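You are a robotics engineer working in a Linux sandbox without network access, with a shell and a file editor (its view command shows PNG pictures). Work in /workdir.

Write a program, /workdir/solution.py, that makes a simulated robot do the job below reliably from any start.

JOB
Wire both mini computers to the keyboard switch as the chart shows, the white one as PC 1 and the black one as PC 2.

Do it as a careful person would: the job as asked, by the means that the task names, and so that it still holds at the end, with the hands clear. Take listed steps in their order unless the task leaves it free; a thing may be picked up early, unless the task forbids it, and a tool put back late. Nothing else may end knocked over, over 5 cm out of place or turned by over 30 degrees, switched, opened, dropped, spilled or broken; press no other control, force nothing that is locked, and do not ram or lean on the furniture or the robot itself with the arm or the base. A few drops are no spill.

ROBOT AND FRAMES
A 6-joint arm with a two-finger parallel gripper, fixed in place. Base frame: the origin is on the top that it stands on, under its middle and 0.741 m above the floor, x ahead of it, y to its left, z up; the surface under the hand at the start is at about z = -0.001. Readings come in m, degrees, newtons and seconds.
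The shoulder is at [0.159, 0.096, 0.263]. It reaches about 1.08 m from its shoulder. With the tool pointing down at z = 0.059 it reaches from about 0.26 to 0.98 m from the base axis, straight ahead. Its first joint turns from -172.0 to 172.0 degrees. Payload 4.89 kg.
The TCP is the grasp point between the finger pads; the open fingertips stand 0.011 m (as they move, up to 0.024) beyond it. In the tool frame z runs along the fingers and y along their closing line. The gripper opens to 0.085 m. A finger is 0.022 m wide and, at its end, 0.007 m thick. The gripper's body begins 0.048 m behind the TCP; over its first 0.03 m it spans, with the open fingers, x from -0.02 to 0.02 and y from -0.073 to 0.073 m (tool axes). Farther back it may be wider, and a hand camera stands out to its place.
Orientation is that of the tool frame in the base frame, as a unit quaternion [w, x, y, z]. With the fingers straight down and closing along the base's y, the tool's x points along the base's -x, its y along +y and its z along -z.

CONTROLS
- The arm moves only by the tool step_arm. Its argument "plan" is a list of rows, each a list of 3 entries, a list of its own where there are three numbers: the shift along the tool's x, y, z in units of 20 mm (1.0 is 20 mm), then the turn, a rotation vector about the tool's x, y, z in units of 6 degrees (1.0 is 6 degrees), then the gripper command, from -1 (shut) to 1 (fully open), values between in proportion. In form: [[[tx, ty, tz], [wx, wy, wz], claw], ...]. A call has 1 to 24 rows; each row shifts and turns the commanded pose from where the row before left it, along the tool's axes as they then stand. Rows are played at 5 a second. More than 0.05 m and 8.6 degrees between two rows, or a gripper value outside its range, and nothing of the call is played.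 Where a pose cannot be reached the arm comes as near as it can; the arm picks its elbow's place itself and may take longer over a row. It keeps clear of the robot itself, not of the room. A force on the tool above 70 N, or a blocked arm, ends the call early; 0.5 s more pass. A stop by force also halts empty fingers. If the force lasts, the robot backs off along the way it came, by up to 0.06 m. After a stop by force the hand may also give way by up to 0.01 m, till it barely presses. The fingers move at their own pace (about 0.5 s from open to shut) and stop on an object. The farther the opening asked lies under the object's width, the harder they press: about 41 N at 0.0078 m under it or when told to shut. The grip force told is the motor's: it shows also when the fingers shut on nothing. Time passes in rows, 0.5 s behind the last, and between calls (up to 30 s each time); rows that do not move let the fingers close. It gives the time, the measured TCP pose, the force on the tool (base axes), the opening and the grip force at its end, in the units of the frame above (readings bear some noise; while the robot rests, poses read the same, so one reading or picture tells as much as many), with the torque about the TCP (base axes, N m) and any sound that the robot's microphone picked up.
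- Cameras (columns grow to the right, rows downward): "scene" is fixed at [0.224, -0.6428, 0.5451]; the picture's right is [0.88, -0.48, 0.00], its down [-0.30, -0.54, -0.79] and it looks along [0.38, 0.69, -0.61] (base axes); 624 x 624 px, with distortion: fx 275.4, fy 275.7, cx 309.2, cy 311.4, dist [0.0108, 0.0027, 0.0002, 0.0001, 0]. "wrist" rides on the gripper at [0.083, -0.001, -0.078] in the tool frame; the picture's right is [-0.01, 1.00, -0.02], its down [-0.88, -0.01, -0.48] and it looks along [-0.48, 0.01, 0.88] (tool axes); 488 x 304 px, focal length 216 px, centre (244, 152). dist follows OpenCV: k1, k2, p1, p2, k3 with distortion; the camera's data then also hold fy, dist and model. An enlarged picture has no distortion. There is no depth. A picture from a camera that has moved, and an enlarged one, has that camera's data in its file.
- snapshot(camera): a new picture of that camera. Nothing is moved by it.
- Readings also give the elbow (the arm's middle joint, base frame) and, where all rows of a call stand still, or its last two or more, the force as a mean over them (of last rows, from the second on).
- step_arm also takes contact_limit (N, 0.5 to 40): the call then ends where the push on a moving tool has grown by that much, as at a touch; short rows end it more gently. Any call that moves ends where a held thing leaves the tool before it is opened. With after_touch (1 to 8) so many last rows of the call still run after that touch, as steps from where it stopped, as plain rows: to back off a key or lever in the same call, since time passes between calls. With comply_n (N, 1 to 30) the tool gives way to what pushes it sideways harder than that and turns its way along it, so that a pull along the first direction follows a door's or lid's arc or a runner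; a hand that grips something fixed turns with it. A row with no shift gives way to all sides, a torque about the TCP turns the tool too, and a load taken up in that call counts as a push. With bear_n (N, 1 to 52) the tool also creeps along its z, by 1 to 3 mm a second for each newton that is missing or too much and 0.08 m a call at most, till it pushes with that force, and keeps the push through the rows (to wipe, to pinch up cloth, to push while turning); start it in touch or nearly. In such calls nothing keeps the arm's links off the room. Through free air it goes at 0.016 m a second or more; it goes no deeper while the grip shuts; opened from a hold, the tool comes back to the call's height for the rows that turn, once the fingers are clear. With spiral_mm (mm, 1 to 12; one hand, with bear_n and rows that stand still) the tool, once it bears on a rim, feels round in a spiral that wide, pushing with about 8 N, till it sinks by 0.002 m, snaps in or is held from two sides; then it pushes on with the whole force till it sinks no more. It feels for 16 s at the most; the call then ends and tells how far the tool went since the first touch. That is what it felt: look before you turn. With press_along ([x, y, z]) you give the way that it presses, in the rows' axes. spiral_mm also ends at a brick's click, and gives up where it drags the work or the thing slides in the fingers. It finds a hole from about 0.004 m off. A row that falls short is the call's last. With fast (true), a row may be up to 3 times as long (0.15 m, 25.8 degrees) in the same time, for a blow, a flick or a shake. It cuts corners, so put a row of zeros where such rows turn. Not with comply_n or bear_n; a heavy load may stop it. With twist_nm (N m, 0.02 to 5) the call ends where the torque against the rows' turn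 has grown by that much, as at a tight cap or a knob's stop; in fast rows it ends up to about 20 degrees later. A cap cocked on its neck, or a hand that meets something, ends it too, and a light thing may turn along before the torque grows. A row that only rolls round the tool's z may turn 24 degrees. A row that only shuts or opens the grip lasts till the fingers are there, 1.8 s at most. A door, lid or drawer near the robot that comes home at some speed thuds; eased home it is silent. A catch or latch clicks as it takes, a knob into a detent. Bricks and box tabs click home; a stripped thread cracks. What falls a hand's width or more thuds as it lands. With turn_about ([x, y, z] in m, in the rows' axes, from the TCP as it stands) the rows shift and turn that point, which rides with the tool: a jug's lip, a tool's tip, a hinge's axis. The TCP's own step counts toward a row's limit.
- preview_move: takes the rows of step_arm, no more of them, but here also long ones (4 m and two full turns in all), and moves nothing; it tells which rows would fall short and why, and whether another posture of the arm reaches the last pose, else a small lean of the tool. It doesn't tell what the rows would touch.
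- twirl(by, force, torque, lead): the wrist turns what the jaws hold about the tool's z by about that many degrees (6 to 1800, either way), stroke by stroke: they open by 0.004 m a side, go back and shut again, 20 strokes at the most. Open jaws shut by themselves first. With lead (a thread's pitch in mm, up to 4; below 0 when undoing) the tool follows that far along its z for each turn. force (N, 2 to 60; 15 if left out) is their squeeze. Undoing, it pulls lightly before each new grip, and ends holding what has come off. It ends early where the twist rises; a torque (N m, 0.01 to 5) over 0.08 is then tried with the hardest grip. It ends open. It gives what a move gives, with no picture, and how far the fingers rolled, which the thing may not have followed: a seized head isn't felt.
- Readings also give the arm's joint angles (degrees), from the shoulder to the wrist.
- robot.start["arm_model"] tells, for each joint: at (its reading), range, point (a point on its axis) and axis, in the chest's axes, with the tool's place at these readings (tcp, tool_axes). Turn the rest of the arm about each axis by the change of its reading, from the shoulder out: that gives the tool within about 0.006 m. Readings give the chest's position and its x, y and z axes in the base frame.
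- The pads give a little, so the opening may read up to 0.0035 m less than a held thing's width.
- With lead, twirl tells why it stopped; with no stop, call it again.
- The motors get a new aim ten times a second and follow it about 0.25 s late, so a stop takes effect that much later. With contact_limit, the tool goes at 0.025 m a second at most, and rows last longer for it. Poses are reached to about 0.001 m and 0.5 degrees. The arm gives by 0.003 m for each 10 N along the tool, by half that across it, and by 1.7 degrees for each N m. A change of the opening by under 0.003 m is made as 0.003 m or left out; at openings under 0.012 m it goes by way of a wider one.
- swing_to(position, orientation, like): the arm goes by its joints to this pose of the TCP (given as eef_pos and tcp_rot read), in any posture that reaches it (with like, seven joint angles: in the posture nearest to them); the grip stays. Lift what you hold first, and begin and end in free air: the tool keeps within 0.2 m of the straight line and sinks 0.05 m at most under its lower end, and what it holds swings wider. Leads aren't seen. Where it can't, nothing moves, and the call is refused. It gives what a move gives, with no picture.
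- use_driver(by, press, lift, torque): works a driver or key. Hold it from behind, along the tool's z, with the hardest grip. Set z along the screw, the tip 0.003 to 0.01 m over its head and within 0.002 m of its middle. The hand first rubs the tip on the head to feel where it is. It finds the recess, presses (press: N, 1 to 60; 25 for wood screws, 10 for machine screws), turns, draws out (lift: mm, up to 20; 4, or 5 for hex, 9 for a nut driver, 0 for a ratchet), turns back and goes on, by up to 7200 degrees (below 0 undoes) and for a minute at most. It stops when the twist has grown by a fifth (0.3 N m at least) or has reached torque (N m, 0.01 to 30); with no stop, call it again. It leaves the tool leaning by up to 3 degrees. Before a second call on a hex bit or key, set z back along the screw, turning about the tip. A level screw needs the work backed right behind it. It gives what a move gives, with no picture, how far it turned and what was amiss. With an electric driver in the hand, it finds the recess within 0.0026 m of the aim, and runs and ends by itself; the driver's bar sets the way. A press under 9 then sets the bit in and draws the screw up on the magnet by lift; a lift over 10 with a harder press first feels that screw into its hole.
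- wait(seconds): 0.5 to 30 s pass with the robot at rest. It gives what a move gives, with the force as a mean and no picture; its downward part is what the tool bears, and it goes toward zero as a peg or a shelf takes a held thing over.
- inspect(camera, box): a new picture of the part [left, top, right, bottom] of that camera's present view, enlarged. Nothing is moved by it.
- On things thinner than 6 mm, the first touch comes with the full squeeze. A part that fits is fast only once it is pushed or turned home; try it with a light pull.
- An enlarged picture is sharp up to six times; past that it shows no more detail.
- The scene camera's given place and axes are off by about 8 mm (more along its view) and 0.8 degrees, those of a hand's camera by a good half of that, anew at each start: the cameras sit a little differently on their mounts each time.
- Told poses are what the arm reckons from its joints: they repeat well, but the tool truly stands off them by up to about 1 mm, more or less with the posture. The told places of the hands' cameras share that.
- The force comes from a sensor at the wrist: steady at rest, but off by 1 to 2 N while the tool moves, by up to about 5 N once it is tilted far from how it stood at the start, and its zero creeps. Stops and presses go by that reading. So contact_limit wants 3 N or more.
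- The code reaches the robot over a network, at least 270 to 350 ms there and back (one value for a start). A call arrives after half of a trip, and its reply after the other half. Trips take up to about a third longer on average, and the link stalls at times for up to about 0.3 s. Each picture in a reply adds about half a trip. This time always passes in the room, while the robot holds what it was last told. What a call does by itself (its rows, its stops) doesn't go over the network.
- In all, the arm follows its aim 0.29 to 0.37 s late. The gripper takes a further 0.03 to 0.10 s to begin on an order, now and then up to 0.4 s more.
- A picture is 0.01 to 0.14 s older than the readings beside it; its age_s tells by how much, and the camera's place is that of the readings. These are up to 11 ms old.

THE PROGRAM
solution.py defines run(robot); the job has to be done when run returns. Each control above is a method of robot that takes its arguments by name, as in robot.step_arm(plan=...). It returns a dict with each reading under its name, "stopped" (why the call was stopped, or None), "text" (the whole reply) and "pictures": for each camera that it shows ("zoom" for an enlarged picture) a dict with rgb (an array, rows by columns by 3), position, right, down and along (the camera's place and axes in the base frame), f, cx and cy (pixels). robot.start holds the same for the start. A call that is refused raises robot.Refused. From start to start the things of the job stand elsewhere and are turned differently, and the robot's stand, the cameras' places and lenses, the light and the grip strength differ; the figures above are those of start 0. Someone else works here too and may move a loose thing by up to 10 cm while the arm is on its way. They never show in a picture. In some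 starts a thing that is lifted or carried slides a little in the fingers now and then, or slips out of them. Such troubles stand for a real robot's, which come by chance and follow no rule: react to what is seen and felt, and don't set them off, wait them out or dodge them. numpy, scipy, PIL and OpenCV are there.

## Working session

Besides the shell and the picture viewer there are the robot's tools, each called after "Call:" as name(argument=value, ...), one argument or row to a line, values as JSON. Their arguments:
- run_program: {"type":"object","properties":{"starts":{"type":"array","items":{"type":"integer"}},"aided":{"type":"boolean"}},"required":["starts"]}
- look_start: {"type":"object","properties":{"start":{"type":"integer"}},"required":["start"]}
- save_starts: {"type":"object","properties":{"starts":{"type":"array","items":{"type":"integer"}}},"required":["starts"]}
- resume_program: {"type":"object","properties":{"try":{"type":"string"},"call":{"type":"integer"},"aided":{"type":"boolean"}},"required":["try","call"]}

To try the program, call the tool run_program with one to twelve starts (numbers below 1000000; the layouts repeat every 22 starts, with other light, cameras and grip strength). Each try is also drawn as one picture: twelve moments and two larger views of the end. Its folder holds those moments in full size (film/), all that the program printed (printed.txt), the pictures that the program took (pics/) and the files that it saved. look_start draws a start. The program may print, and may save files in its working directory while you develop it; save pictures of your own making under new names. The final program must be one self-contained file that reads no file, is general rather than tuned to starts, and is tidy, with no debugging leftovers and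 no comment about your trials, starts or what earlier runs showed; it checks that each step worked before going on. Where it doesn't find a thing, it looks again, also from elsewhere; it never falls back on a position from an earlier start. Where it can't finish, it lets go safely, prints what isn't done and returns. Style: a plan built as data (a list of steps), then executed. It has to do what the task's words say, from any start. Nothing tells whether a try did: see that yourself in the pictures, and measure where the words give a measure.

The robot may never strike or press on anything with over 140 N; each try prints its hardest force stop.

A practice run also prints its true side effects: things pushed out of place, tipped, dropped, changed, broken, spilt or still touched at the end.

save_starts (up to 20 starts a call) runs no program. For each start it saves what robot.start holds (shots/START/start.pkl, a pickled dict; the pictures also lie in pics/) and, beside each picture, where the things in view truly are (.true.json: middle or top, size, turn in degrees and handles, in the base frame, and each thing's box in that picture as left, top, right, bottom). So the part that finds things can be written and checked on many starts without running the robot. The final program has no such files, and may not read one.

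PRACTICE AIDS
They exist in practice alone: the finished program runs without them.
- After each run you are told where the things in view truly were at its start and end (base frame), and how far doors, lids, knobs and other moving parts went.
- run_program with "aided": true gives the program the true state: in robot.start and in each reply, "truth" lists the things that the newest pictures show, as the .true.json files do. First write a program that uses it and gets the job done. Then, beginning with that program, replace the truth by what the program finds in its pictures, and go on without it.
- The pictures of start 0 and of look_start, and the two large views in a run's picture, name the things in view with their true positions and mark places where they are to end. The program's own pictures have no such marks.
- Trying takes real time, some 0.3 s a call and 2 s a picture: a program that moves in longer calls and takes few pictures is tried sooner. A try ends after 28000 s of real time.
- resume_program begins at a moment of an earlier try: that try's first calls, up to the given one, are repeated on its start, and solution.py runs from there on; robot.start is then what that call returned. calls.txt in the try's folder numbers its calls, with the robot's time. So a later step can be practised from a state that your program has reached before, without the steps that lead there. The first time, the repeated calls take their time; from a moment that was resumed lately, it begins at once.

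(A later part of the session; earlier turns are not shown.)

View /tmp/a.png

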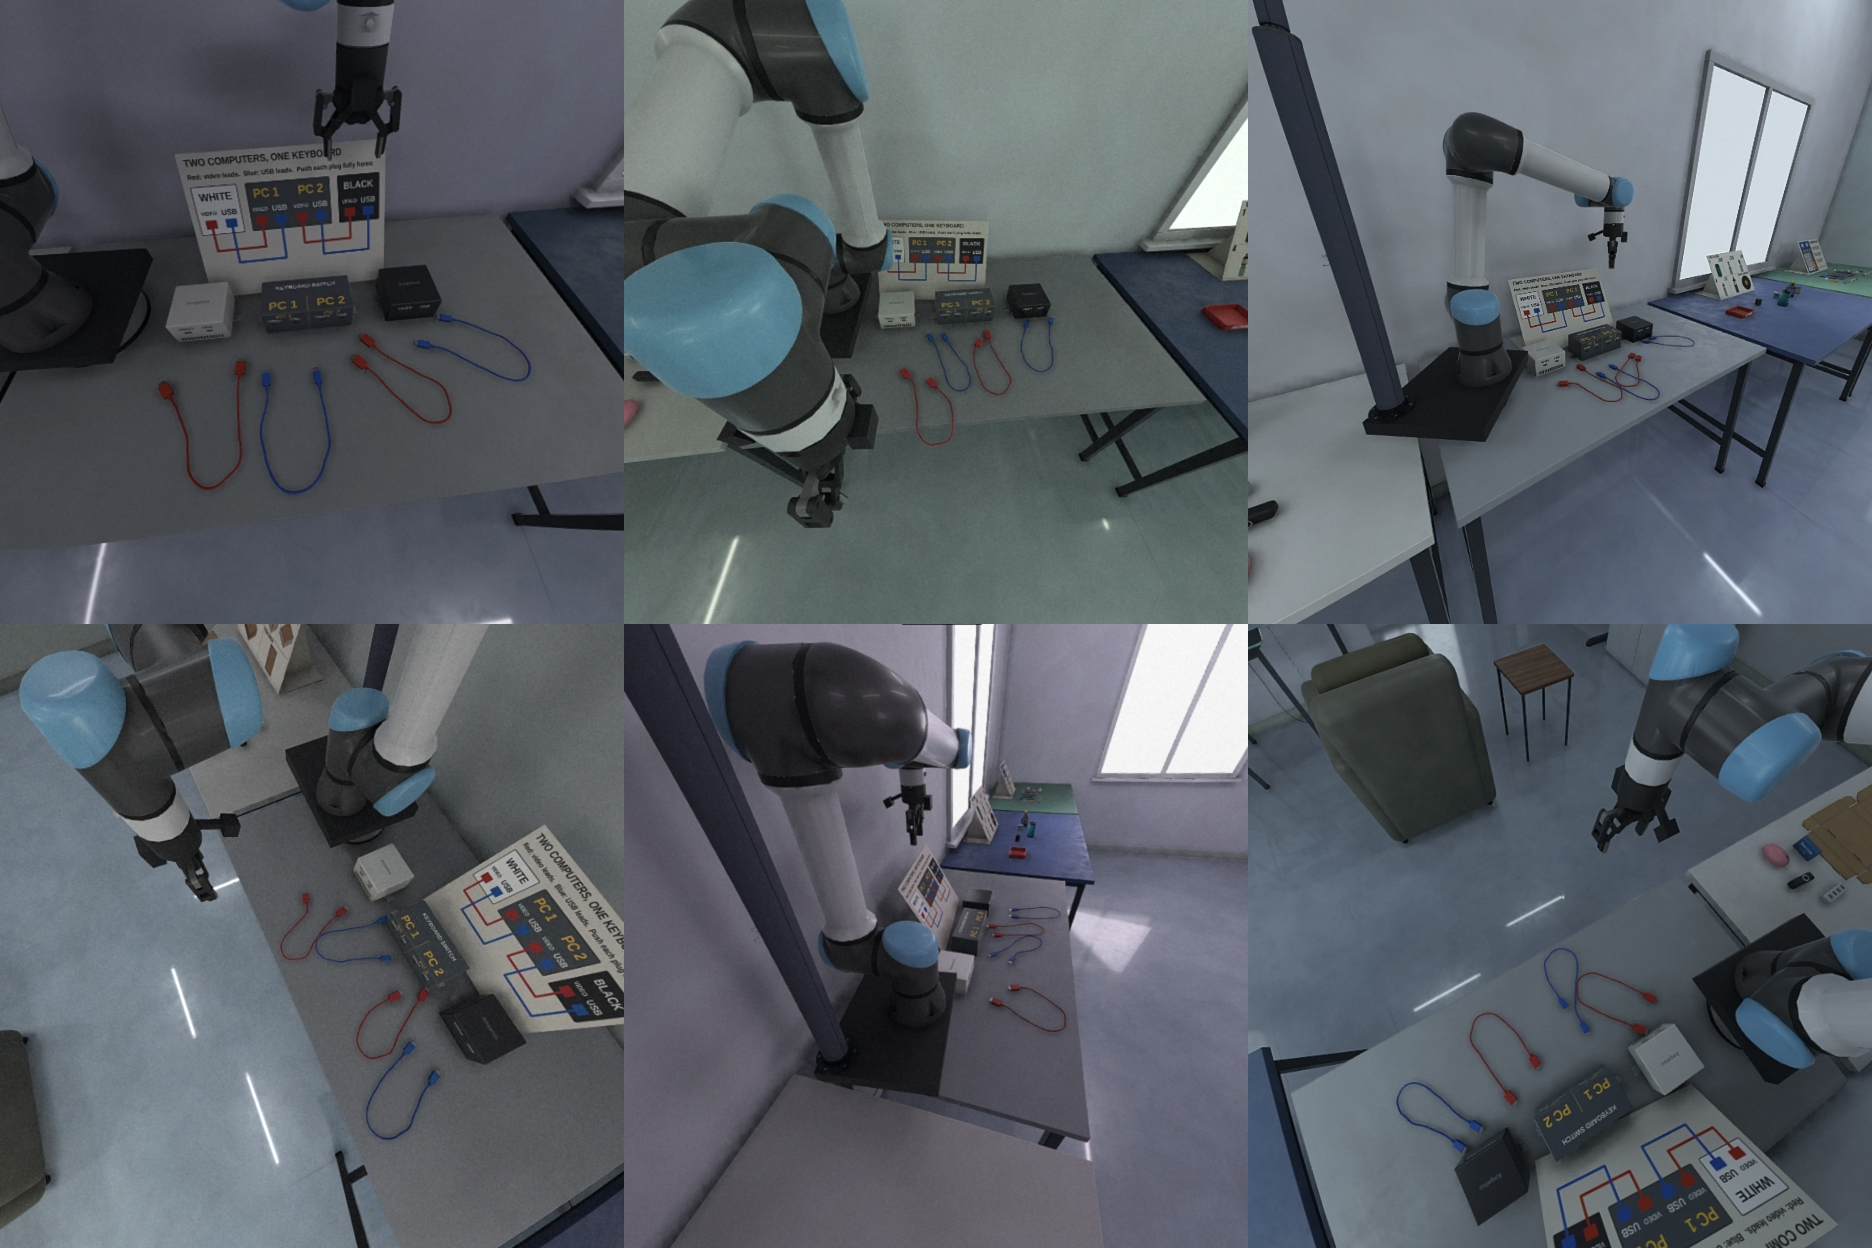

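View /tmp/b.png

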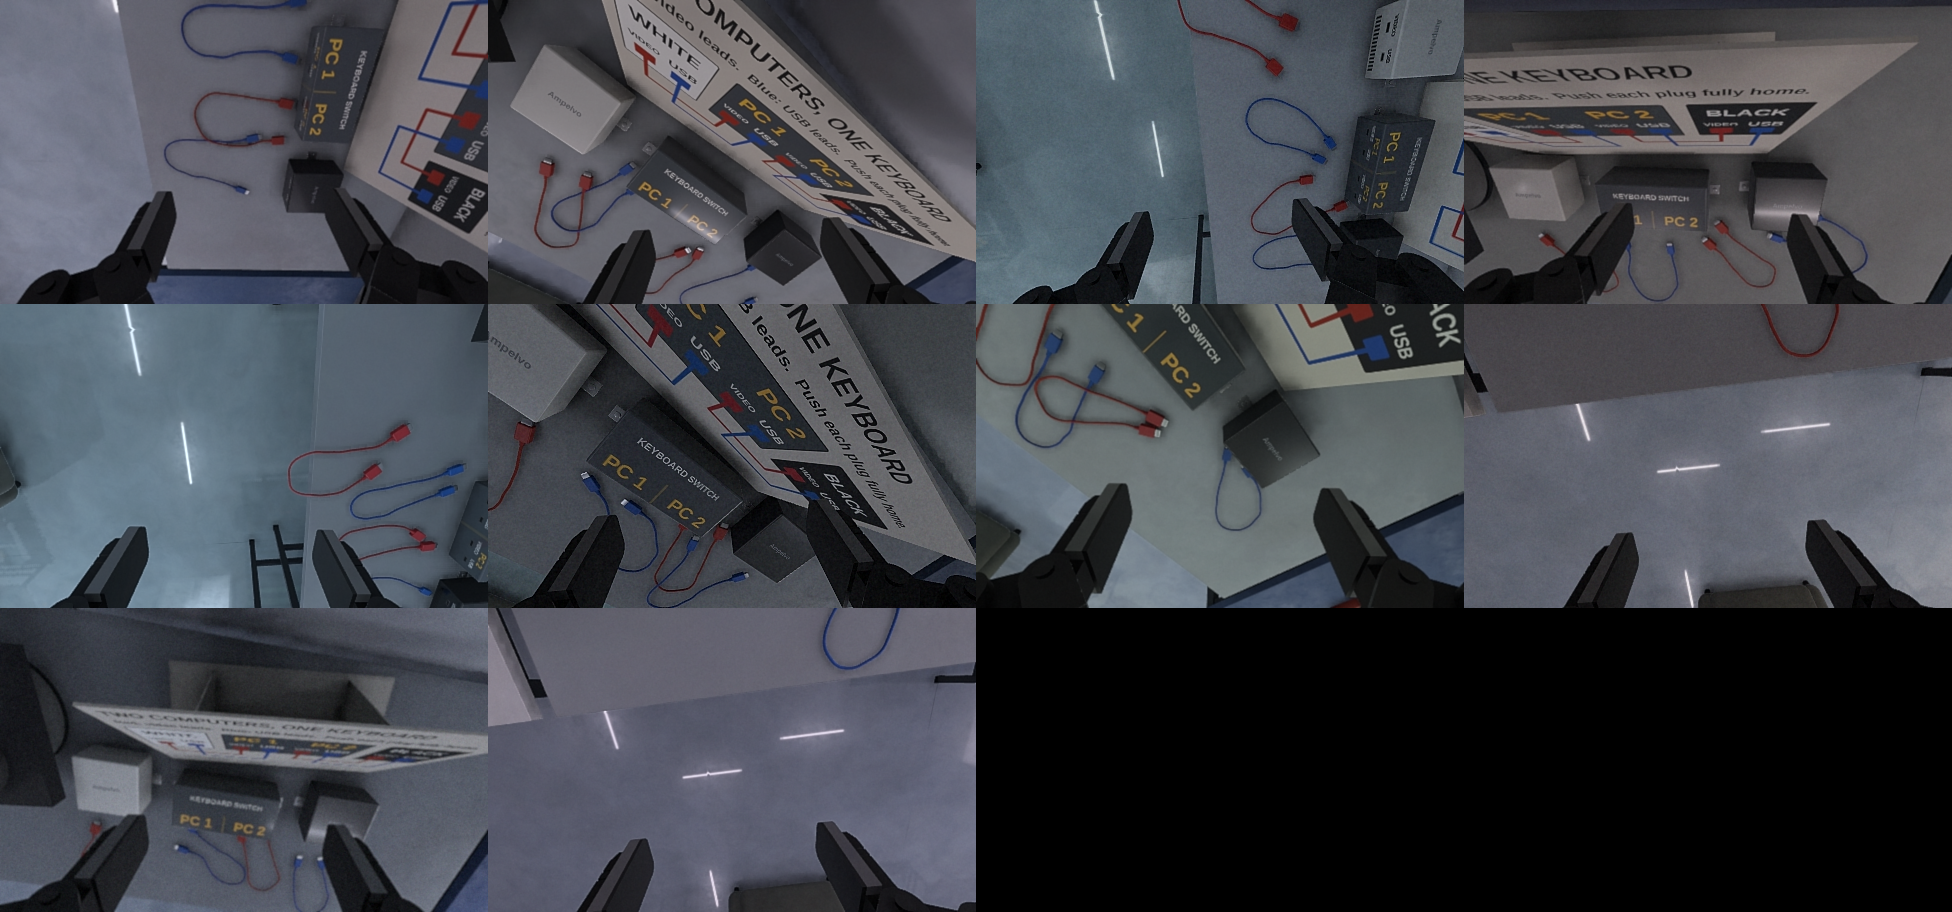

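```bash
mkdir -p /workdir/dev && cd /workdir/dev && cat > xlib.py <<'EOF'
import time, pickle
import numpy as np
from scipy.spatial.transform import Rotation as Rot

def qmat(q): return Rot.from_quat([q[1],q[2],q[3],q[0]]).as_matrix()
def tool_axes(heading, lean):
    h,l=np.radians([heading,lean]); f=np.array([np.cos(h),np.sin(h),0]); up=np.array([0,0,1.])
    z=np.sin(l)*f-np.cos(l)*up; x=np.cos(l)*f+np.sin(l)*up
    return np.column_stack([x,np.cross(z,x),z])
class Arm:
    def __init__(s,robot):
        s.r=robot; s.note(robot.start); s.claw=1.0; s.log=[]
        w=robot.start['pictures'].get('wrist') if robot.start.get('pictures') else None
        if w is None: w=robot.snapshot(camera='wrist')['pictures']['wrist']
        s.cp=s.R.T@(np.array(w['position'])-s.p); s.cR=s.R.T@np.column_stack([w['right'],w['down'],w['along']])
        s.tilt=np.degrees(np.arctan2(-s.cR[0,2],s.cR[2,2])); s.f=w['f']
    def note(s,o):
        s.o=o; s.p=np.array(o['eef_pos']); s.R=qmat(o['tcp_rot']); return o
    def rows(s,p,R,step=0.04,turn=8):
        rv=Rot.from_matrix(s.R.T@R).as_rotvec(); d=np.array(p)-s.p
        n=int(max(1,np.ceil(np.linalg.norm(d)/step),np.ceil(np.degrees(np.linalg.norm(rv))/turn)))
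        out=[];Rc=s.R
        for i in range(n):
            out.append([(Rc.T@d/n/0.02).tolist(),(np.degrees(rv)/n/6).tolist(),s.claw]); Rc=Rc@Rot.from_rotvec(rv/n).as_matrix()
        return out
    def move(s,p,R=None,step=0.04,turn=8,**kw):
        R=s.R if R is None else R
        rows=s.rows(p,R,step,turn); t=time.time()
        for i in range(0,len(rows),24):
            o=s.note(s.r.step_arm(plan=rows[i:i+24],**kw))
            if o['stopped']: break
        print('move',np.round(p,4),'err',np.round((s.p-p)*1000,1),np.round(np.degrees(Rot.from_matrix(s.R.T@R).as_rotvec()),2),o['stopped'],'F',o['force'],'j',o['joint angles'],'t',o['time'],'real %.1f'%(time.time()-t),list(o.get('pictures',{})))
        return o
    def grip(s,w):
        s.claw=float(np.clip(w/0.085*2-1,-1,1)); o=s.note(s.r.step_arm(plan=[[[0,0,0],[0,0,0],s.claw]]))
        print('grip',w,o['opening'],o['gripper_force'],o['force']); return o
    def cam_to(s,c,heading,pitch):
        R=tool_axes(heading,pitch+s.tilt); return s.move(np.array(c)-R@s.cp,R)
    def proj(s,P):
        q=s.cR.T@(s.R.T@(np.array(P)-s.p)-s.cp); return np.array([244,152])+s.f*q[:2]/q[2]
    def keep(s,o,k,tag):
        s.log.append(dict(tag=tag,pic=o['pictures'][k],p=o.get('eef_pos',s.o['eef_pos']),q=o.get('tcp_rot',s.o['tcp_rot']),j=s.o['joint angles'],opening=s.o['opening'],truth=o.get('truth'))); return o
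    def snap(s,cam='wrist',tag=''):
        return s.keep(s.r.snapshot(camera=cam),cam,tag)
    def zoom(s,box,cam='wrist',tag=''):
        return s.keep(s.r.inspect(camera=cam,box=[int(b) for b in box]),'zoom',tag)
    def zoom_at(s,P,hw,hh=None,tag=''):
        hh=hh or hw; u=s.proj(P); u=np.clip(u,[hw,hh],[488-hw,304-hh]); return s.zoom([u[0]-hw,u[1]-hh,u[0]+hw,u[1]+hh],tag=tag)
    def save(s): pickle.dump(s.log,open('log.pkl','wb'))
EOF
cat > e1.py <<'EOF'
def run(robot):
    a=Arm(robot); print(a.cp,a.cR,a.tilt)
    a.cam_to([0.47,-0.17,0.42],90,0)
    print(a.o['text'])
    t=time.time(); o=a.snap(); print(time.time()-t, o['text'], list(o))
    t=time.time(); o=a.zoom([0,0,488,304]); print(time.time()-t, o['text'], {k:(v.shape if k=='rgb' else v) for k,v in o['pictures']['zoom'].items()})
    a.zoom([0,0,244,304])
    a.snap('scene')
    for x,y in ((0.47,-0.08),(0.69,-0.10),(0.25,-0.06)):
        a.cam_to([x,y-0.14,0.17],90,38)
        a.snap()
        o=a.zoom_at([x,y,0.03],120,60); print({k:(v.shape if k=='rgb' else v) for k,v in o['pictures']['zoom'].items()})
    a.snap('scene')
    a.cam_to([0.46,-0.12,0.17],90,0)
    a.snap()
    a.zoom_at([0.505,-0.127,0.005],45)
    a.zoom_at([0.418,-0.127,0.005],45)
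    a.save()
EOF
cat xlib.py e1.py > ../solution.py
```

```text
(no output)
```

Call:
run_program(
  starts=[0],
  aided=true,
)

```text
start 0: the program ran to its end; ended at 21 s after 19 calls; force stops 0; side effects: none; picture: runs/003_start0/film.png
truly, at the start (base frame, m): red video lead middle [0.207, -0.296, 0.001]; red video plug middle [0.273, -0.165, 0.005], turned -43.0 degrees; red video plug middle [0.301, -0.269, 0.005], turned -14.0 degrees; blue usb lead middle [0.373, -0.242, 0.001]; blue usb plug middle [0.328, -0.122, 0.004], turned 10.0 degrees; blue usb plug middle [0.418, -0.127, 0.004], turned -16.0 degrees; red video lead middle [0.542, -0.248, 0.003]; red video plug middle [0.505, -0.127, 0.005], turned -12.0 degrees; red video plug middle [0.59, -0.138, 0.005], turned 4.0 degrees; blue usb lead middle [0.638, -0.323, 0.001]; blue usb plug middle [0.584, -0.196, 0.004], turned 12.0 degrees; blue usb plug middle [0.731, -0.224, 0.004], turned -26.0 degrees; wiring chart middle [0.471, 0.137, 0.13], turned -3.0 degrees
truly, at the end (base frame, m): red video lead middle [0.207, -0.296, 0.001]; red video plug middle [0.273, -0.165, 0.005], turned -43.0 degrees; red video plug middle [0.301, -0.269, 0.005], turned -14.0 degrees; blue usb lead middle [0.373, -0.242, 0.001]; blue usb plug middle [0.328, -0.122, 0.004], turned 10.0 degrees; blue usb plug middle [0.418, -0.127, 0.004], turned -16.0 degrees; red video lead middle [0.542, -0.248, 0.003]; red video plug middle [0.505, -0.127, 0.005], turned -12.0 degrees; red video plug middle [0.59, -0.138, 0.005], turned 4.0 degrees; blue usb lead middle [0.638, -0.323, 0.001]; blue usb plug middle [0.584, -0.196, 0.004], turned 12.0 degrees; blue usb plug middle [0.731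, -0.224, 0.004], turned -26.0 degrees; wiring chart middle [0.471, 0.137, 0.13], turned -3.0 degrees
.48195342]
 [ 0.99987179 -0.01106173  0.01105342]
 [-0.01510874 -0.48173228  0.87621749]] 28.812490401533342
move [ 0.4712 -0.2058  0.3111] err [ 0.  -0.6 -0. ] [-0.04  0.15  0.16] None F [-0.3, 0.5, 0.2] j [-53.0, 5.6, 0.0, 102.6, 84.6, 73.2, 33.4] t 3.3 real 1.5 []
time: 3.3
eef_pos: [0.4712, -0.2064, 0.3111]
tcp_rot: [-0.175, 0.684, 0.686, 0.175]
force: [-0.3, 0.5, 0.2]
moment: [-0.07, -0.04, -0.01]
opening: 0.0851
gripper_force: 0.2
joint angles: [-53.0, 5.6, 0.0, 102.6, 84.6, 73.2, 33.4]
elbow: [0.09, -0.0289, 0.6859]
joints allow a turn about the tool's z of: [140.0, -200.0]
chest position: [0.0, -0.0, 0.263]
chest axes: [[1.0, 0.0, 0.0], [0.0, 1.0, 0.0], [0.0, 0.0, 1.0]]
0.41741394996643066 taken ['stopped', 'text', 'taken', 'truth', 'pictures']
0.4266328811645508 1.00 times; it has an f, cx and cy of its own {'position': array([ 0.4701, -0.1703,  0.4198]), 'right': array([ 0.9999, -0.0088,  0.0109]), 'down': array([-0.0088, -0.9999,  0.0036]), 'along': array([ 0.0108, -0.0036, -0.9999]), 'f': 216.2, 'cx': 244.0, 'cy': 152.0, 'age_s': 0.044, 'rgb': (304, 488, 3)}
move [ 0.4712 -0.1812  0.0622] err [0.  1.7 0.2] [ 0.14 -0.34  0.09] None F [0.3, 1.5, -0.7] j [-57.9, 43.8, 0.0, 102.0, 82.3, 60.5, 13.7] t 7.7 real 1.1 []
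{'position': array([ 0.4703, -0.2186,  0.1699]), 'right': array([ 0.9998, -0.0172,  0.0016]), 'down': array([-0.0125, -0.787 , -0.6168]), 'along': array([ 0.0118,  0.6168, -0.7871]), 'f': 439.7, 'cx': 250.1, 'cy': 202.8, 'age_s': 0.034, 'rgb': (304, 488, 3)}
move [ 0.6912 -0.2012  0.0622] err [0.9 0.3 0.1] [-0.05  0.11 -0.22] None F [0.3, 1.9, -0.7] j [-44.0, 61.5, 0.0, 63.1, 66.4, 48.6, 22.5] t 10.9 real 1.1 []
{'position': array([ 0.6907, -0.24  ,  0.1696]), 'right': array([ 0.9998, -0.0194, -0.0013]), 'down': array([-0.0161, -0.7896, -0.6135]), 'along': array([ 0.0108,  0.6134, -0.7897]), 'f': 439.7, 'cx': 252.1, 'cy': 206.9, 'age_s': 0.042, 'rgb': (304, 488, 3)}
move [ 0.2512 -0.1612  0.0622] err [ 0.7  0.3 -2. ] [ 0.18 -0.12  0.31] None F [0.7, 0.9, -1.2] j [-81.7, 33.8, 0.0, 126.6, 93.7, 82.2, 3.0] t 15.4 real 1.6 []
{'position': array([ 0.2506, -0.2008,  0.1677]), 'right': array([ 0.9999, -0.012 ,  0.0032]), 'down': array([-0.0075, -0.7876, -0.616 ]), 'along': array([ 0.01  ,  0.616 , -0.7877]), 'f': 439.7, 'cx': 252.1, 'cy': 208.9, 'age_s': 0.055, 'rgb': (304, 488, 3)}
move [ 0.4612 -0.1558  0.0611] err [-0.5  0.5 -0.5] [-0.37 -0.11 -0.18] None F [-0.5, 0.2, 0.0] j [-50.1, 24.5, 0.0, 125.0, 126.3, 72.2, 36.3] t 19.1 real 1.1 []
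```

```bash
cd /workdir; ls runs/003_start0 runs/003_start0/pics; cat runs/003_start0/calls.txt | cut -c1-150; cat > dev/mont.py <<'EOF'
import sys, numpy as np
from PIL import Image, ImageDraw
def mont(ims, cols, out='/tmp/a.png', scale=1, labels=None):
    ims=[Image.open(i).convert('RGB') if isinstance(i,str) else Image.fromarray(np.clip(i,0,255).astype(np.uint8)).convert('RGB') for i in ims]
    ims=[i.resize((int(i.width*scale),int(i.height*scale)),Image.LANCZOS) for i in ims]
    w=max(i.width for i in ims);h=max(i.height for i in ims)
    W=Image.new('RGB',(w*cols,h*((len(ims)+cols-1)//cols)))
    for k,i in enumerate(ims):
        if labels: ImageDraw.Draw(i).text((2,2),str(labels[k]),fill=(255,255,0))
        W.paste(i,((k%cols)*w,(k//cols)*h))
    W.save(out)
if __name__=='__main__':
    mont(sys.argv[3:],int(sys.argv[1]),scale=float(sys.argv[2]))
EOF
python3 dev/mont.py 3 1.3 $(ls runs/003_start0/pics/*.png | grep -v scene | grep -v 000_)
```

```text
runs/003_start0:
calls.txt
film
film.png
log.pkl
pics
printed.txt
solution.py

runs/003_start0/pics:
000_scene.json
000_scene.png
000_wrist.json
000_wrist.png
002_wrist.json
002_wrist.png
003_zoom.json
003_zoom.png
004_zoom.json
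004_zoom.png
005_scene.json
005_scene.png
007_wrist.json
007_wrist.png
008_zoom.json
008_zoom.png
011_wrist.json
011_wrist.png
012_zoom.json
012_zoom.png
014_wrist.json
014_wrist.png
015_zoom.json
015_zoom.png
017_scene.json
017_scene.png
019_wrist.json
019_wrist.png
020_zoom.json
020_zoom.png
021_zoom.json
021_zoom.png
1 3.3 s step_arm
2 3.6 s snapshot
3 4.1 s inspect
4 4.6 s inspect
5 5.1 s snapshot
6 7.7 s step_arm
7 8.1 s snapshot
8 8.5 s inspect
9 10.9 s step_arm
10 11.2 s snapshot
11 11.7 s inspect
12 15.4 s step_arm
13 15.7 s snapshot
14 16.2 s inspect
15 16.7 s snapshot
16 19.1 s step_arm
17 19.4 s snapshot
18 19.9 s inspect
19 20.4 s inspect
```

View /tmp/a.png

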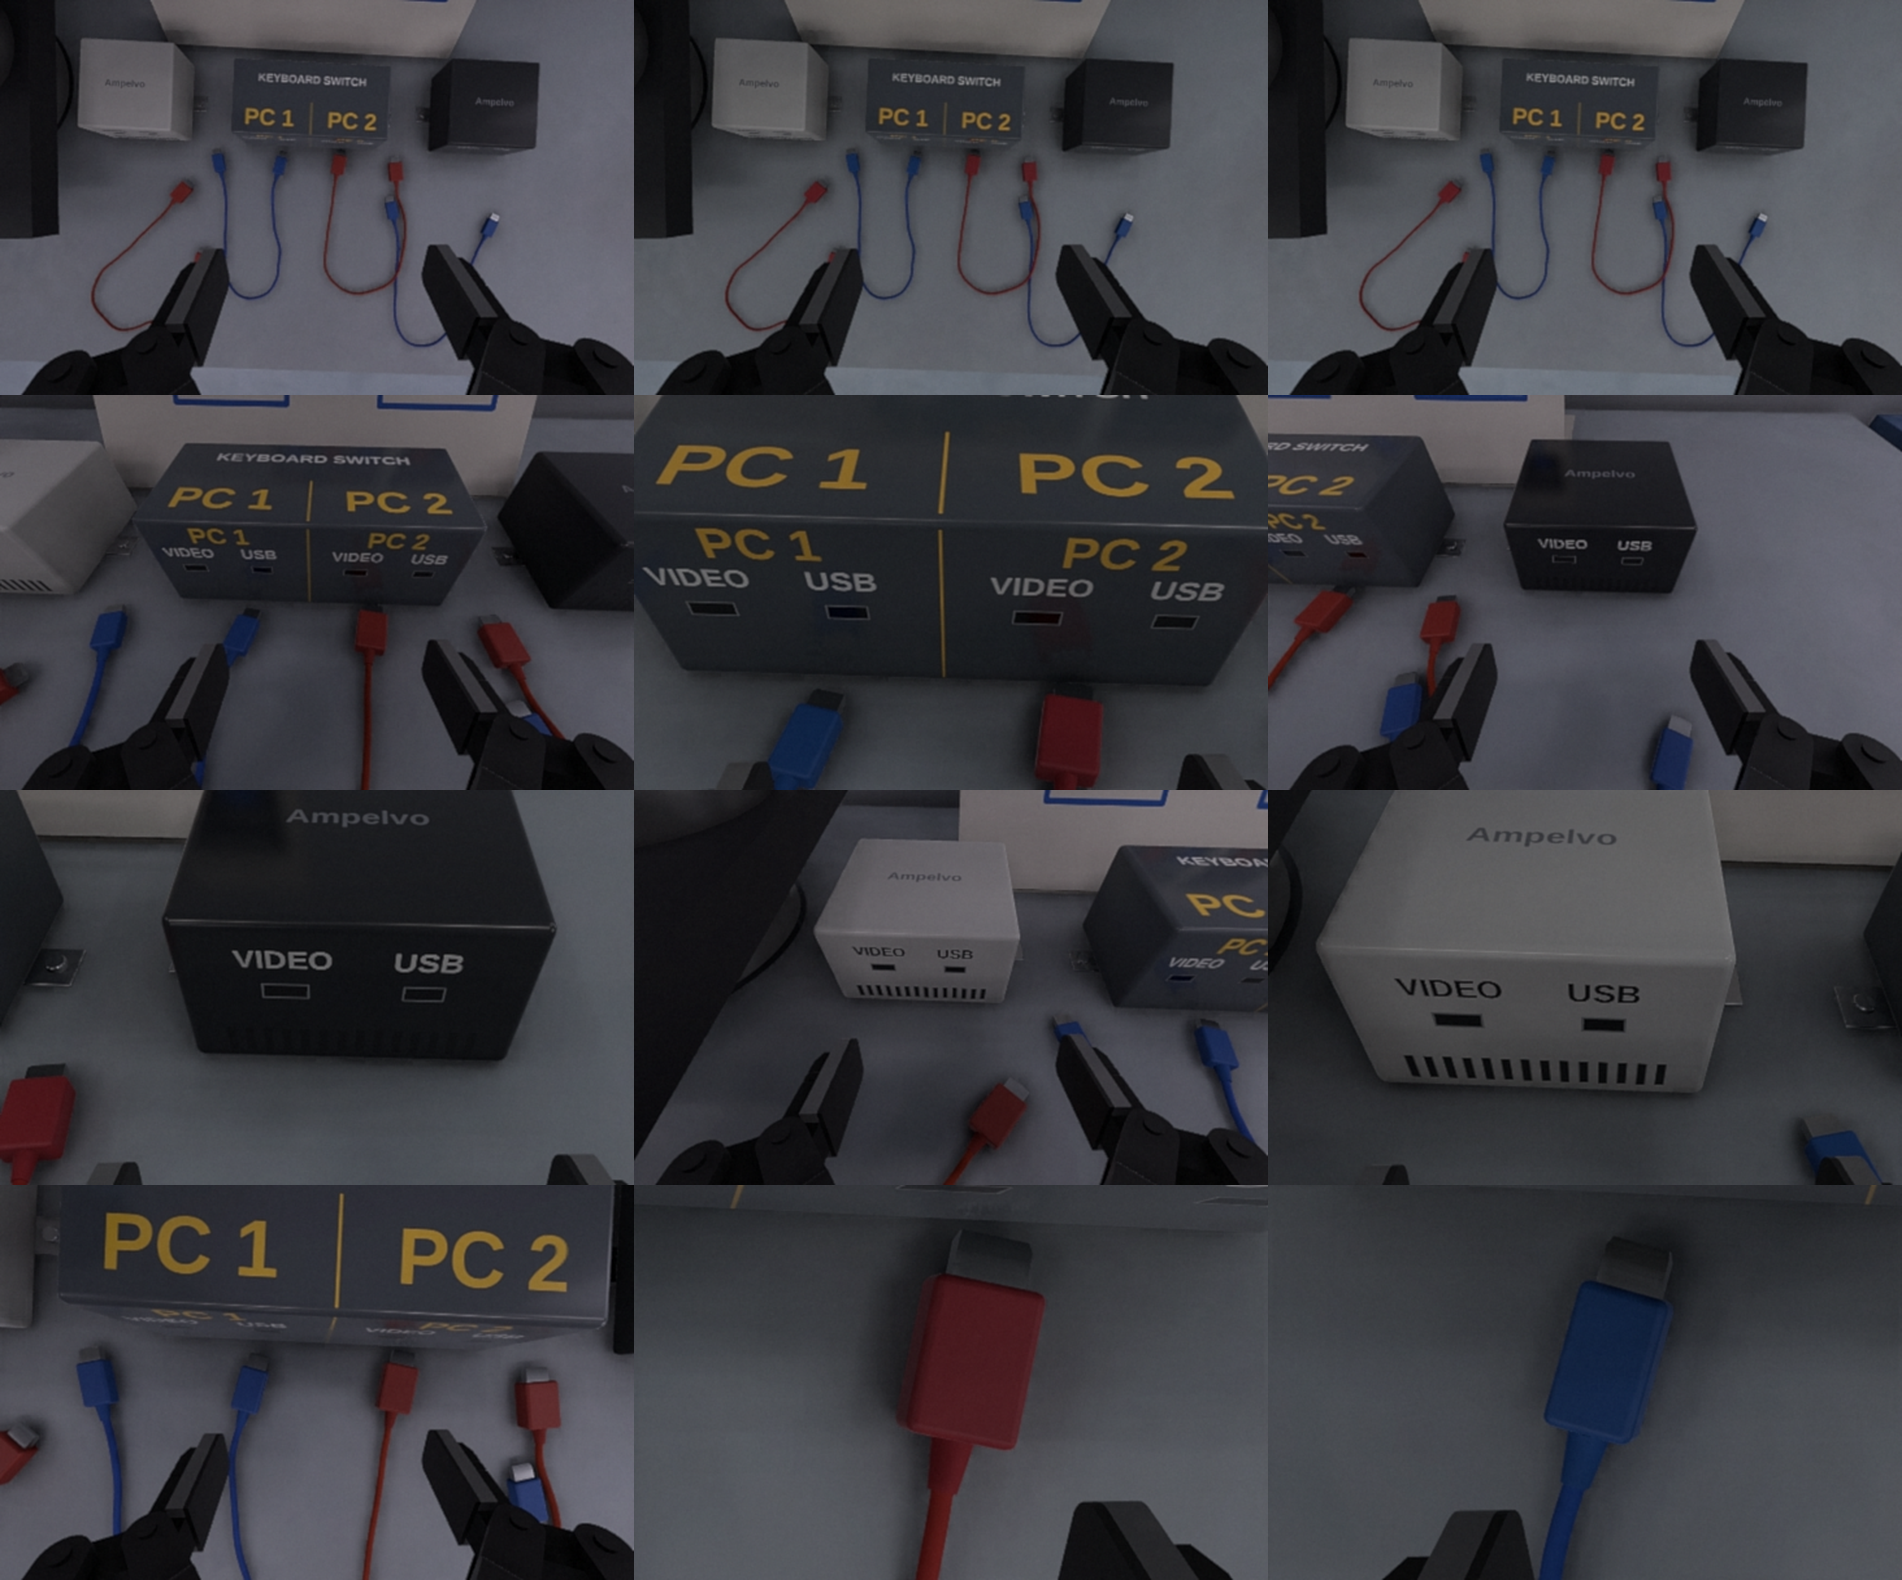

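```bash
cd /workdir/dev && cat > t1.py <<'EOF'
import pickle, numpy as np, cv2
from mont import mont
def chroma(rgb):
    im=rgb.astype(np.float32)
    g=im.mean(2,keepdims=True)
    ok=(g[...,0]>35)&(g[...,0]<230)
    cast=np.median((im/(g+1e-3))[ok],axis=0)
    im=im/cast
    r,gg,b=im[...,0],im[...,1],im[...,2]; s=r+gg+b+30
    return (r-gg-np.abs(gg-b))/s,(b-gg-0.0*np.abs(gg-r))/s,(np.minimum(r,gg*1.2)-b)/s,cast
ims=[]
for i in [1,2,4,6,7,8]:
    s=pickle.load(open(f'../shots/{i}/start.pkl','rb'))
    r,b,o,c=chroma(s['pictures']['scene']['rgb']); print(i,c)
    ims.append(np.dstack([r,o,b])*255/0.3)
mont(ims,3,scale=0.9)
L=pickle.load(open('../runs/003_start0/log.pkl','rb'))
for k,pts in ((-2,[(260,130),(240,280),(275,55),(400,130)]),(-1,[(260,130),(222,280),(280,60)]),(-3,[(83,50),(262,50),(200,20)])):
    print([L[k]['pic']['rgb'][y,x].tolist() for x,y in pts])
for i in range(10):
    s=pickle.load(open(f'../shots/{i}/start.pkl','rb')); m=s['arm_model']
    from xlib import *
    R=qmat(s['tcp_rot']); w=s['pictures']['wrist']
    P=np.array(m['point']);A=np.array(m['axis']);n=A[1]
    print(i,m['point'][0],np.round((P-P[0])@n,4),np.round([np.linalg.norm(np.cross(P[3]-P[1],n)),np.linalg.norm(np.cross(P[4]-P[3],n)),(P[6]-P[5])@A[5],(np.array(m['tcp'])-P[5])@A[6]],4),m['range']==pickle.load(open(f'../shots/0/start.pkl','rb'))['arm_model']['range'],np.round(R.T@(w['position']-s['eef_pos']),4),np.round(R.T@w['along'],3),np.round(R.T@w['right'],3))
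EOF
python3 t1.py; python3 -c "import cv2,scipy,numpy; print(cv2.__version__,scipy.__version__,numpy.__version__)"; python3 -c "import matplotlib"
```

```text
1 [0.9525443 1.0030304 1.0426127]
2 [0.82300156 1.0265441  1.1492451 ]
4 [0.9417649 1.0417906 1.0188535]
6 [0.9379245  0.99777603 1.0635619 ]
7 [0.9603865 1.0037063 1.0396999]
8 [0.974334  0.9526931 1.0741457]
[[72, 26, 31], [83, 81, 86], [30, 32, 35], [72, 74, 79]]
[[18, 34, 64], [16, 33, 74], [26, 26, 28]]
[[121, 94, 30], [93, 78, 51], [43, 43, 52]]
0 [0.06, 0.0, 0.0] [0.     0.138  0.138  0.007  0.007  0.134  0.1338] [ 0.425  0.392 -0.1    0.242] True [ 0.0839 -0.0012 -0.0781] [-0.482  0.011  0.876] [-0.004  1.    -0.015]
1 [0.06, 0.0, 0.0] [0.    0.138 0.138 0.007 0.007 0.134 0.134] [ 0.425   0.3919 -0.1     0.2421] True [ 0.0798 -0.0056 -0.0788] [-0.375  0.022  0.927] [-0.05   0.998 -0.044]
2 [0.06, 0.0, 0.0] [0.     0.1381 0.1381 0.007  0.007  0.134  0.134 ] [ 0.425  0.392 -0.1    0.242] True [ 0.0783  0.0002 -0.0819] [-0.352  0.02   0.936] [-0.054  0.998 -0.042]
3 [0.06, 0.0, 0.0] [0.     0.138  0.138  0.007  0.007  0.1339 0.1339] [ 0.425  0.392 -0.1    0.242] True [ 0.0776  0.0009 -0.0811] [-0.366 -0.049  0.929] [0.03  0.997 0.064]
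4 [0.06, 0.0, 0.0] [0.    0.138 0.138 0.007 0.007 0.134 0.134] [ 0.425  0.392 -0.1    0.242] True [ 0.083   0.0016 -0.0802] [-0.365  0.052  0.929] [ 0.047  0.998 -0.038]
5 [0.06, 0.0, 0.0] [0.    0.138 0.138 0.007 0.007 0.134 0.134] [ 0.425   0.3919 -0.1     0.2421] True [ 0.0766 -0.005  -0.0787] [-0.423  0.068  0.904] [-0.016  0.997 -0.083]
6 [0.06, 0.0, 0.0] [0.     0.138  0.138  0.0069 0.007  0.134  0.134 ] [ 0.4251  0.392  -0.1     0.2421] True [ 0.0785 -0.0048 -0.0776] [-0.502  0.02   0.865] [ 0.029  1.    -0.006]
7 [0.06, 0.0, 0.0] [0.     0.138  0.138  0.007  0.007  0.134  0.1339] [ 0.425   0.3919 -0.1     0.242 ] True [ 0.0779  0.0001 -0.0784] [-0.348 -0.033  0.937] [-0.078  0.997  0.006]
8 [0.06, 0.0, 0.0] [0.    0.138 0.138 0.007 0.007 0.134 0.134] [ 0.4251  0.392  -0.0999  0.2421] True [ 0.0795  0.006  -0.0798] [-0.367 -0.003  0.93 ] [0.042 0.999 0.02 ]
9 [0.06, 0.0, 0.0] [0.    0.138 0.138 0.007 0.007 0.134 0.134] [ 0.425  0.392 -0.1    0.242] True [ 0.0792  0.0012 -0.0826] [-0.354 -0.016  0.935] [-0.089  0.996 -0.017]
4.12.0 1.16.1 2.3.5Traceback (most recent call last):
  File "<string>", line 1, in <module>
    import matplotlib
ModuleNotFoundError: No module named 'matplotlib'
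```

View /tmp/a.png

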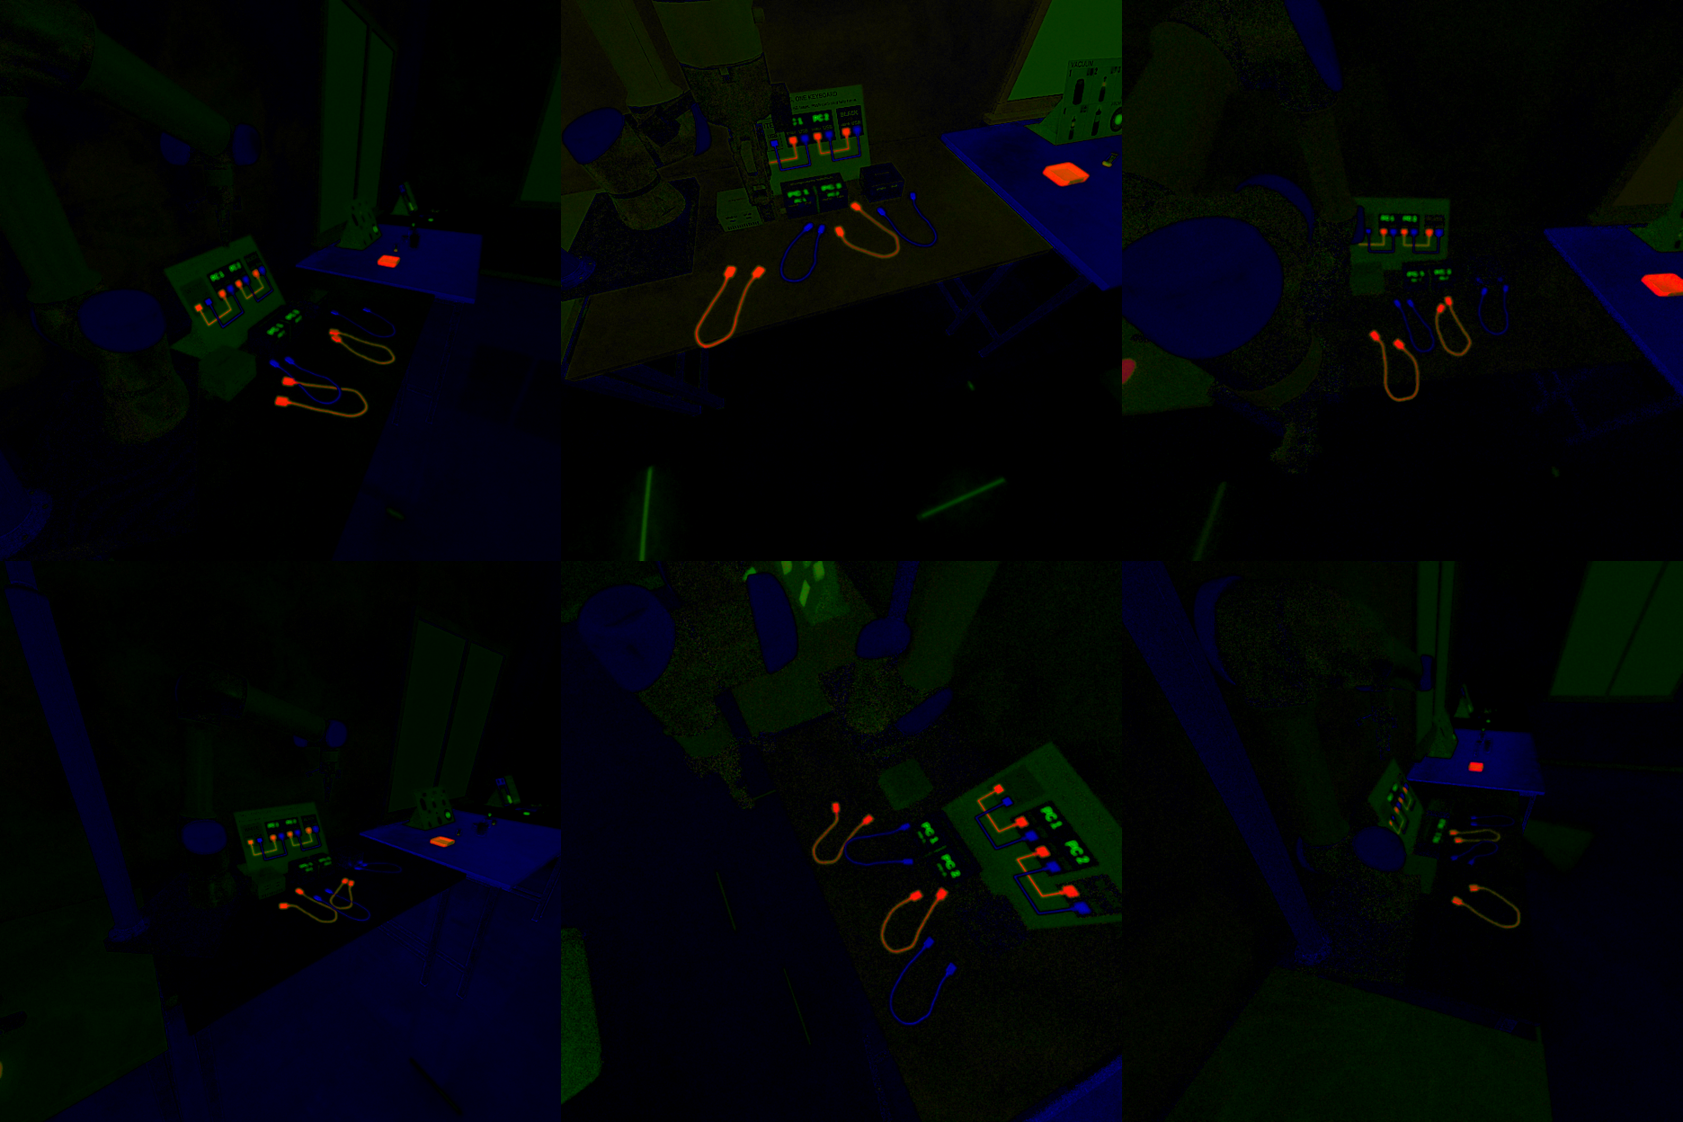

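```bash
cd /workdir/dev && cat > e2.py <<'EOF'
def run(robot):
    a=Arm(robot)
    def look(T,heading,pitch,dist,hw,hh=None,tag=''):
        h,p=np.radians([heading,pitch]); d=np.array([np.sin(p)*np.cos(h),np.sin(p)*np.sin(h),-np.cos(p)])
        a.cam_to(np.array(T)-d*dist,heading,pitch-10)
        p0=a.p.copy(); a.note(robot.wait(seconds=0.5)); print('   settle',np.round((a.p-p0)*1000,2))
        a.zoom_at(T,hw,hh or hw*304//488,tag)
    K=[0.478,-0.07,0.06]
    a.cam_to([0.47,-0.17,0.42],90,0)
    look(K,90,5,0.26,110,tag='k')
    look(K,30,5,0.26,130,tag='k')
    look(K,150,5,0.26,130,tag='k')
    look(K,130,45,0.24,130,tag='k')
    look(K,50,45,0.24,130,tag='k')
    look(K,90,40,0.19,140,tag='k')
    K2=[0.478,-0.095,0.04]
    look(K2,90,60,0.25,110,tag='k')
    a.zoom_at([0.43,-0.09,0.035],45,28,'kz'); a.zoom_at([0.52,-0.095,0.035],45,28,'kz')
    for T,tag in (([0.69,-0.10,0.04],'b'),([0.24,-0.08,0.04],'w')):
        look(T,90,55,0.23,70,tag=tag); a.zoom_at(T,41,25,tag)
        look(T,70 if tag=='b' else 120,45,0.22,70,tag=tag)
        look(T,90,20,0.22,90,tag=tag)
    for T,tag in (([0.505,-0.127,0.005],'pr'),([0.418,-0.127,0.005],'pb')):
        look(T,90,5,0.19,41,tag=tag); look(T,130,35,0.2,41,tag=tag); look(T,50,35,0.2,41,tag=tag)
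    R=tool_axes(90,0)
    a.move([0.45,-0.25,0.06],R)
    for k in range(3): a.move([0.45,-0.25,0.06],R)
    for k in range(2):
        o=a.note(robot.step_arm(plan=[[[0,0,0],[0,0,0],a.claw]]*2)); print(o['eef_pos'],o['tcp_rot'])
    for w in (0.05,0.032,0.02,0.016,0.0):
        a.grip(w); a.snap(tag='f'); a.zoom([164,170,324,270],tag='fz')
        a.move([0.45,-0.25,0.03],R)
        o=a.move([0.45,-0.25,0.012],R,step=0.001,contact_limit=4); print(o['text'][:400] if w==0.05 else '')
        o=a.note(robot.wait(seconds=0.5)); print('  rest',o['eef_pos'],o['force'])
        if w==0.02:
            sc=robot.start['pictures']['scene']; q=np.array([sc['right'],sc['down'],sc['along']])@(a.p+[0,0,0.07]-sc['position']); u=q[:2]/q[2]*sc['f']+[sc['cx'],sc['cy']]
            a.zoom([u[0]-55,u[1]-55,u[0]+55,u[1]+55],'scene','g')
        a.move([0.45,-0.25,0.06],R)
    for h in (150,60):
        a.move([0.36,-0.40,0.42],tool_axes(h,0)); a.grip(0.03)
        q=np.array([sc['right'],sc['down'],sc['along']])@(a.p+[0,0,0.07]-sc['position']); u=q[:2]/q[2]*sc['f']+[sc['cx'],sc['cy']]
        a.zoom([u[0]-150,max(0,u[1]-150),u[0]+150,u[1]+150],'scene','g')
    a.save()
EOF
cat xlib.py e2.py > ../solution.py
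```

```text
(no output)
```

Call:
run_program(
  starts=[0],
  aided=true,
)

```text
start 0: the program ran to its end; ended at 152 s after 110 calls; force stops 0; side effects: none; picture: runs/004_start0/film.png
truly, at the start (base frame, m): red video lead middle [0.207, -0.296, 0.001]; red video plug middle [0.273, -0.165, 0.005], turned -43.0 degrees; red video plug middle [0.301, -0.269, 0.005], turned -14.0 degrees; blue usb lead middle [0.373, -0.242, 0.001]; blue usb plug middle [0.328, -0.122, 0.004], turned 10.0 degrees; blue usb plug middle [0.418, -0.127, 0.004], turned -16.0 degrees; red video lead middle [0.542, -0.248, 0.003]; red video plug middle [0.505, -0.127, 0.005], turned -12.0 degrees; red video plug middle [0.59, -0.138, 0.005], turned 4.0 degrees; blue usb lead middle [0.638, -0.323, 0.001]; blue usb plug middle [0.584, -0.196, 0.004], turned 12.0 degrees; blue usb plug middle [0.731, -0.224, 0.004], turned -26.0 degrees; wiring chart middle [0.471, 0.137, 0.13], turned -3.0 degrees
truly, at the end (base frame, m): red video lead middle [0.207, -0.296, 0.001]; red video plug middle [0.273, -0.165, 0.005], turned -43.0 degrees; red video plug middle [0.301, -0.269, 0.005], turned -14.0 degrees; blue usb lead middle [0.373, -0.242, 0.001]; blue usb plug middle [0.328, -0.122, 0.004], turned 10.0 degrees; blue usb plug middle [0.418, -0.127, 0.004], turned -16.0 degrees; red video lead middle [0.542, -0.248, 0.003]; red video plug middle [0.505, -0.127, 0.005], turned -12.0 degrees; red video plug middle [0.59, -0.138, 0.005], turned 4.0 degrees; blue usb lead middle [0.638, -0.323, 0.001]; blue usb plug middle [0.584, -0.196, 0.004], turned 12.0 degrees; blue usb plug middle [0.731, -0.224, 0.004], turned -26.0 degrees
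 0.02 0.02 0.2 [-0.3, -0.1, -0.1]
move [ 0.45 -0.25  0.03] err [-0.3  0.3  0.4] [ 0.    0.16 -0.4 ] None F [-0.2, -0.3, 0.3] j [-49.4, 28.2, 0.0, 130.6, 158.9, 90.1, 41.0] t 117.9 real 0.6 []
move [ 0.45  -0.25   0.012] err [-0.5  0.1 10.9] [ 0.   0.  -0.4] stopped in row 11: the force on the tool changed by as much as was asked; the commanded pose now lies on the row's line, as far along as the tool got F [-0.6, -0.2, 1.2] j [-49.5, 29.4, 0.0, 130.5, 159.9, 90.1, 40.9] t 120.9 real 1.4 []

  rest [0.4495, -0.2499, 0.023] [-0.2, 0.1, 0.8]
move [ 0.45 -0.25  0.06] err [ 0.5 -0.2 -0.1] [0.08 0.08 0.16] None F [-0.2, 0.0, -0.4] j [-49.4, 23.5, 0.0, 130.1, 153.6, 90.1, 40.4] t 123.9 real 0.7 []
grip 0.016 0.016 0.1 [-0.5, -0.1, -0.2]
move [ 0.45 -0.25  0.03] err [-0.2  0.1  0. ] [-0.16  0.    0.16] None F [-0.1, -0.6, 0.5] j [-49.4, 28.3, 0.0, 130.5, 158.7, 90.1, 40.4] t 127.5 real 0.6 []
move [ 0.45  -0.25   0.012] err [-0.2  0.  11.2] [0.   0.   0.16] stopped in row 11: the force on the tool changed by as much as was asked; the commanded pose now lies on the row's line, as far along as the tool got F [-0.1, 0.0, 1.0] j [-49.5, 29.4, 0.0, 130.5, 159.9, 90.1, 40.4] t 130.6 real 1.4 []

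  rest [0.4498, -0.25, 0.0232] [-0.2, -0.1, 0.8]
move [ 0.45 -0.25  0.06] err [-0.4  0.1 -0.3] [ 0.24 -0.4   0.08] None F [-0.2, -0.4, -0.2] j [-49.7, 23.4, 0.0, 130.2, 153.5, 89.6, 40.1] t 133.1 real 0.6 []
grip 0.0 0.0 30.5 [-0.3, -0.3, -0.1]
move [ 0.45 -0.25  0.03] err [-0.1  0.1  0.6] [-0.16  0.   -0.4 ] None F [-0.4, -0.2, 0.4] j [-49.4, 28.2, 0.0, 130.4, 158.5, 90.1, 40.9] t 136.7 real 0.8 []
move [ 0.45  -0.25   0.012] err [ 0.2 -0.1 10.8] [-0.16  0.    0.16] stopped in row 10: the force on the tool changed by as much as was asked; the commanded pose now lies on the row's line, as far along as the tool got F [-0.2, 0.2, 1.2] j [-49.4, 29.5, 0.0, 130.4, 159.9, 90.1, 40.4] t 139.5 real 1.9 []

  rest [0.4502, -0.2501, 0.0228] [-0.2, 0.0, 0.9]
move [ 0.45 -0.25  0.06] err [-0.2  0.3 -0.3] [ 0.41  0.24 -0.32] None F [-0.3, 0.1, 0.2] j [-49.5, 23.4, 0.0, 130.5, 154.4, 89.9, 40.8] t 142.1 real 0.9 []
move [ 0.36 -0.4   0.42] err [ 1.2 -0.2  0.7] [ 0.02 -0.36 -0.02] None F [0.2, 0.1, 0.1] j [-68.4, -1.0, 0.0, 94.6, 93.3, 90.2, -38.5] t 145.3 real 2.1 []
grip 0.03 0.0301 0.1 [0.1, 0.3, 0.0]
move [ 0.36 -0.4   0.42] err [ 0.6 -0.5 -0.2] [ 0.06 -0.1   0.41] None F [0.0, 0.1, 0.0] j [-68.7, -1.1, 0.0, 94.9, 93.7, 89.9, 51.0] t 150.6 real 1.6 []
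grip 0.03 0.0301 0.1 [0.0, 0.0, 0.0]
```

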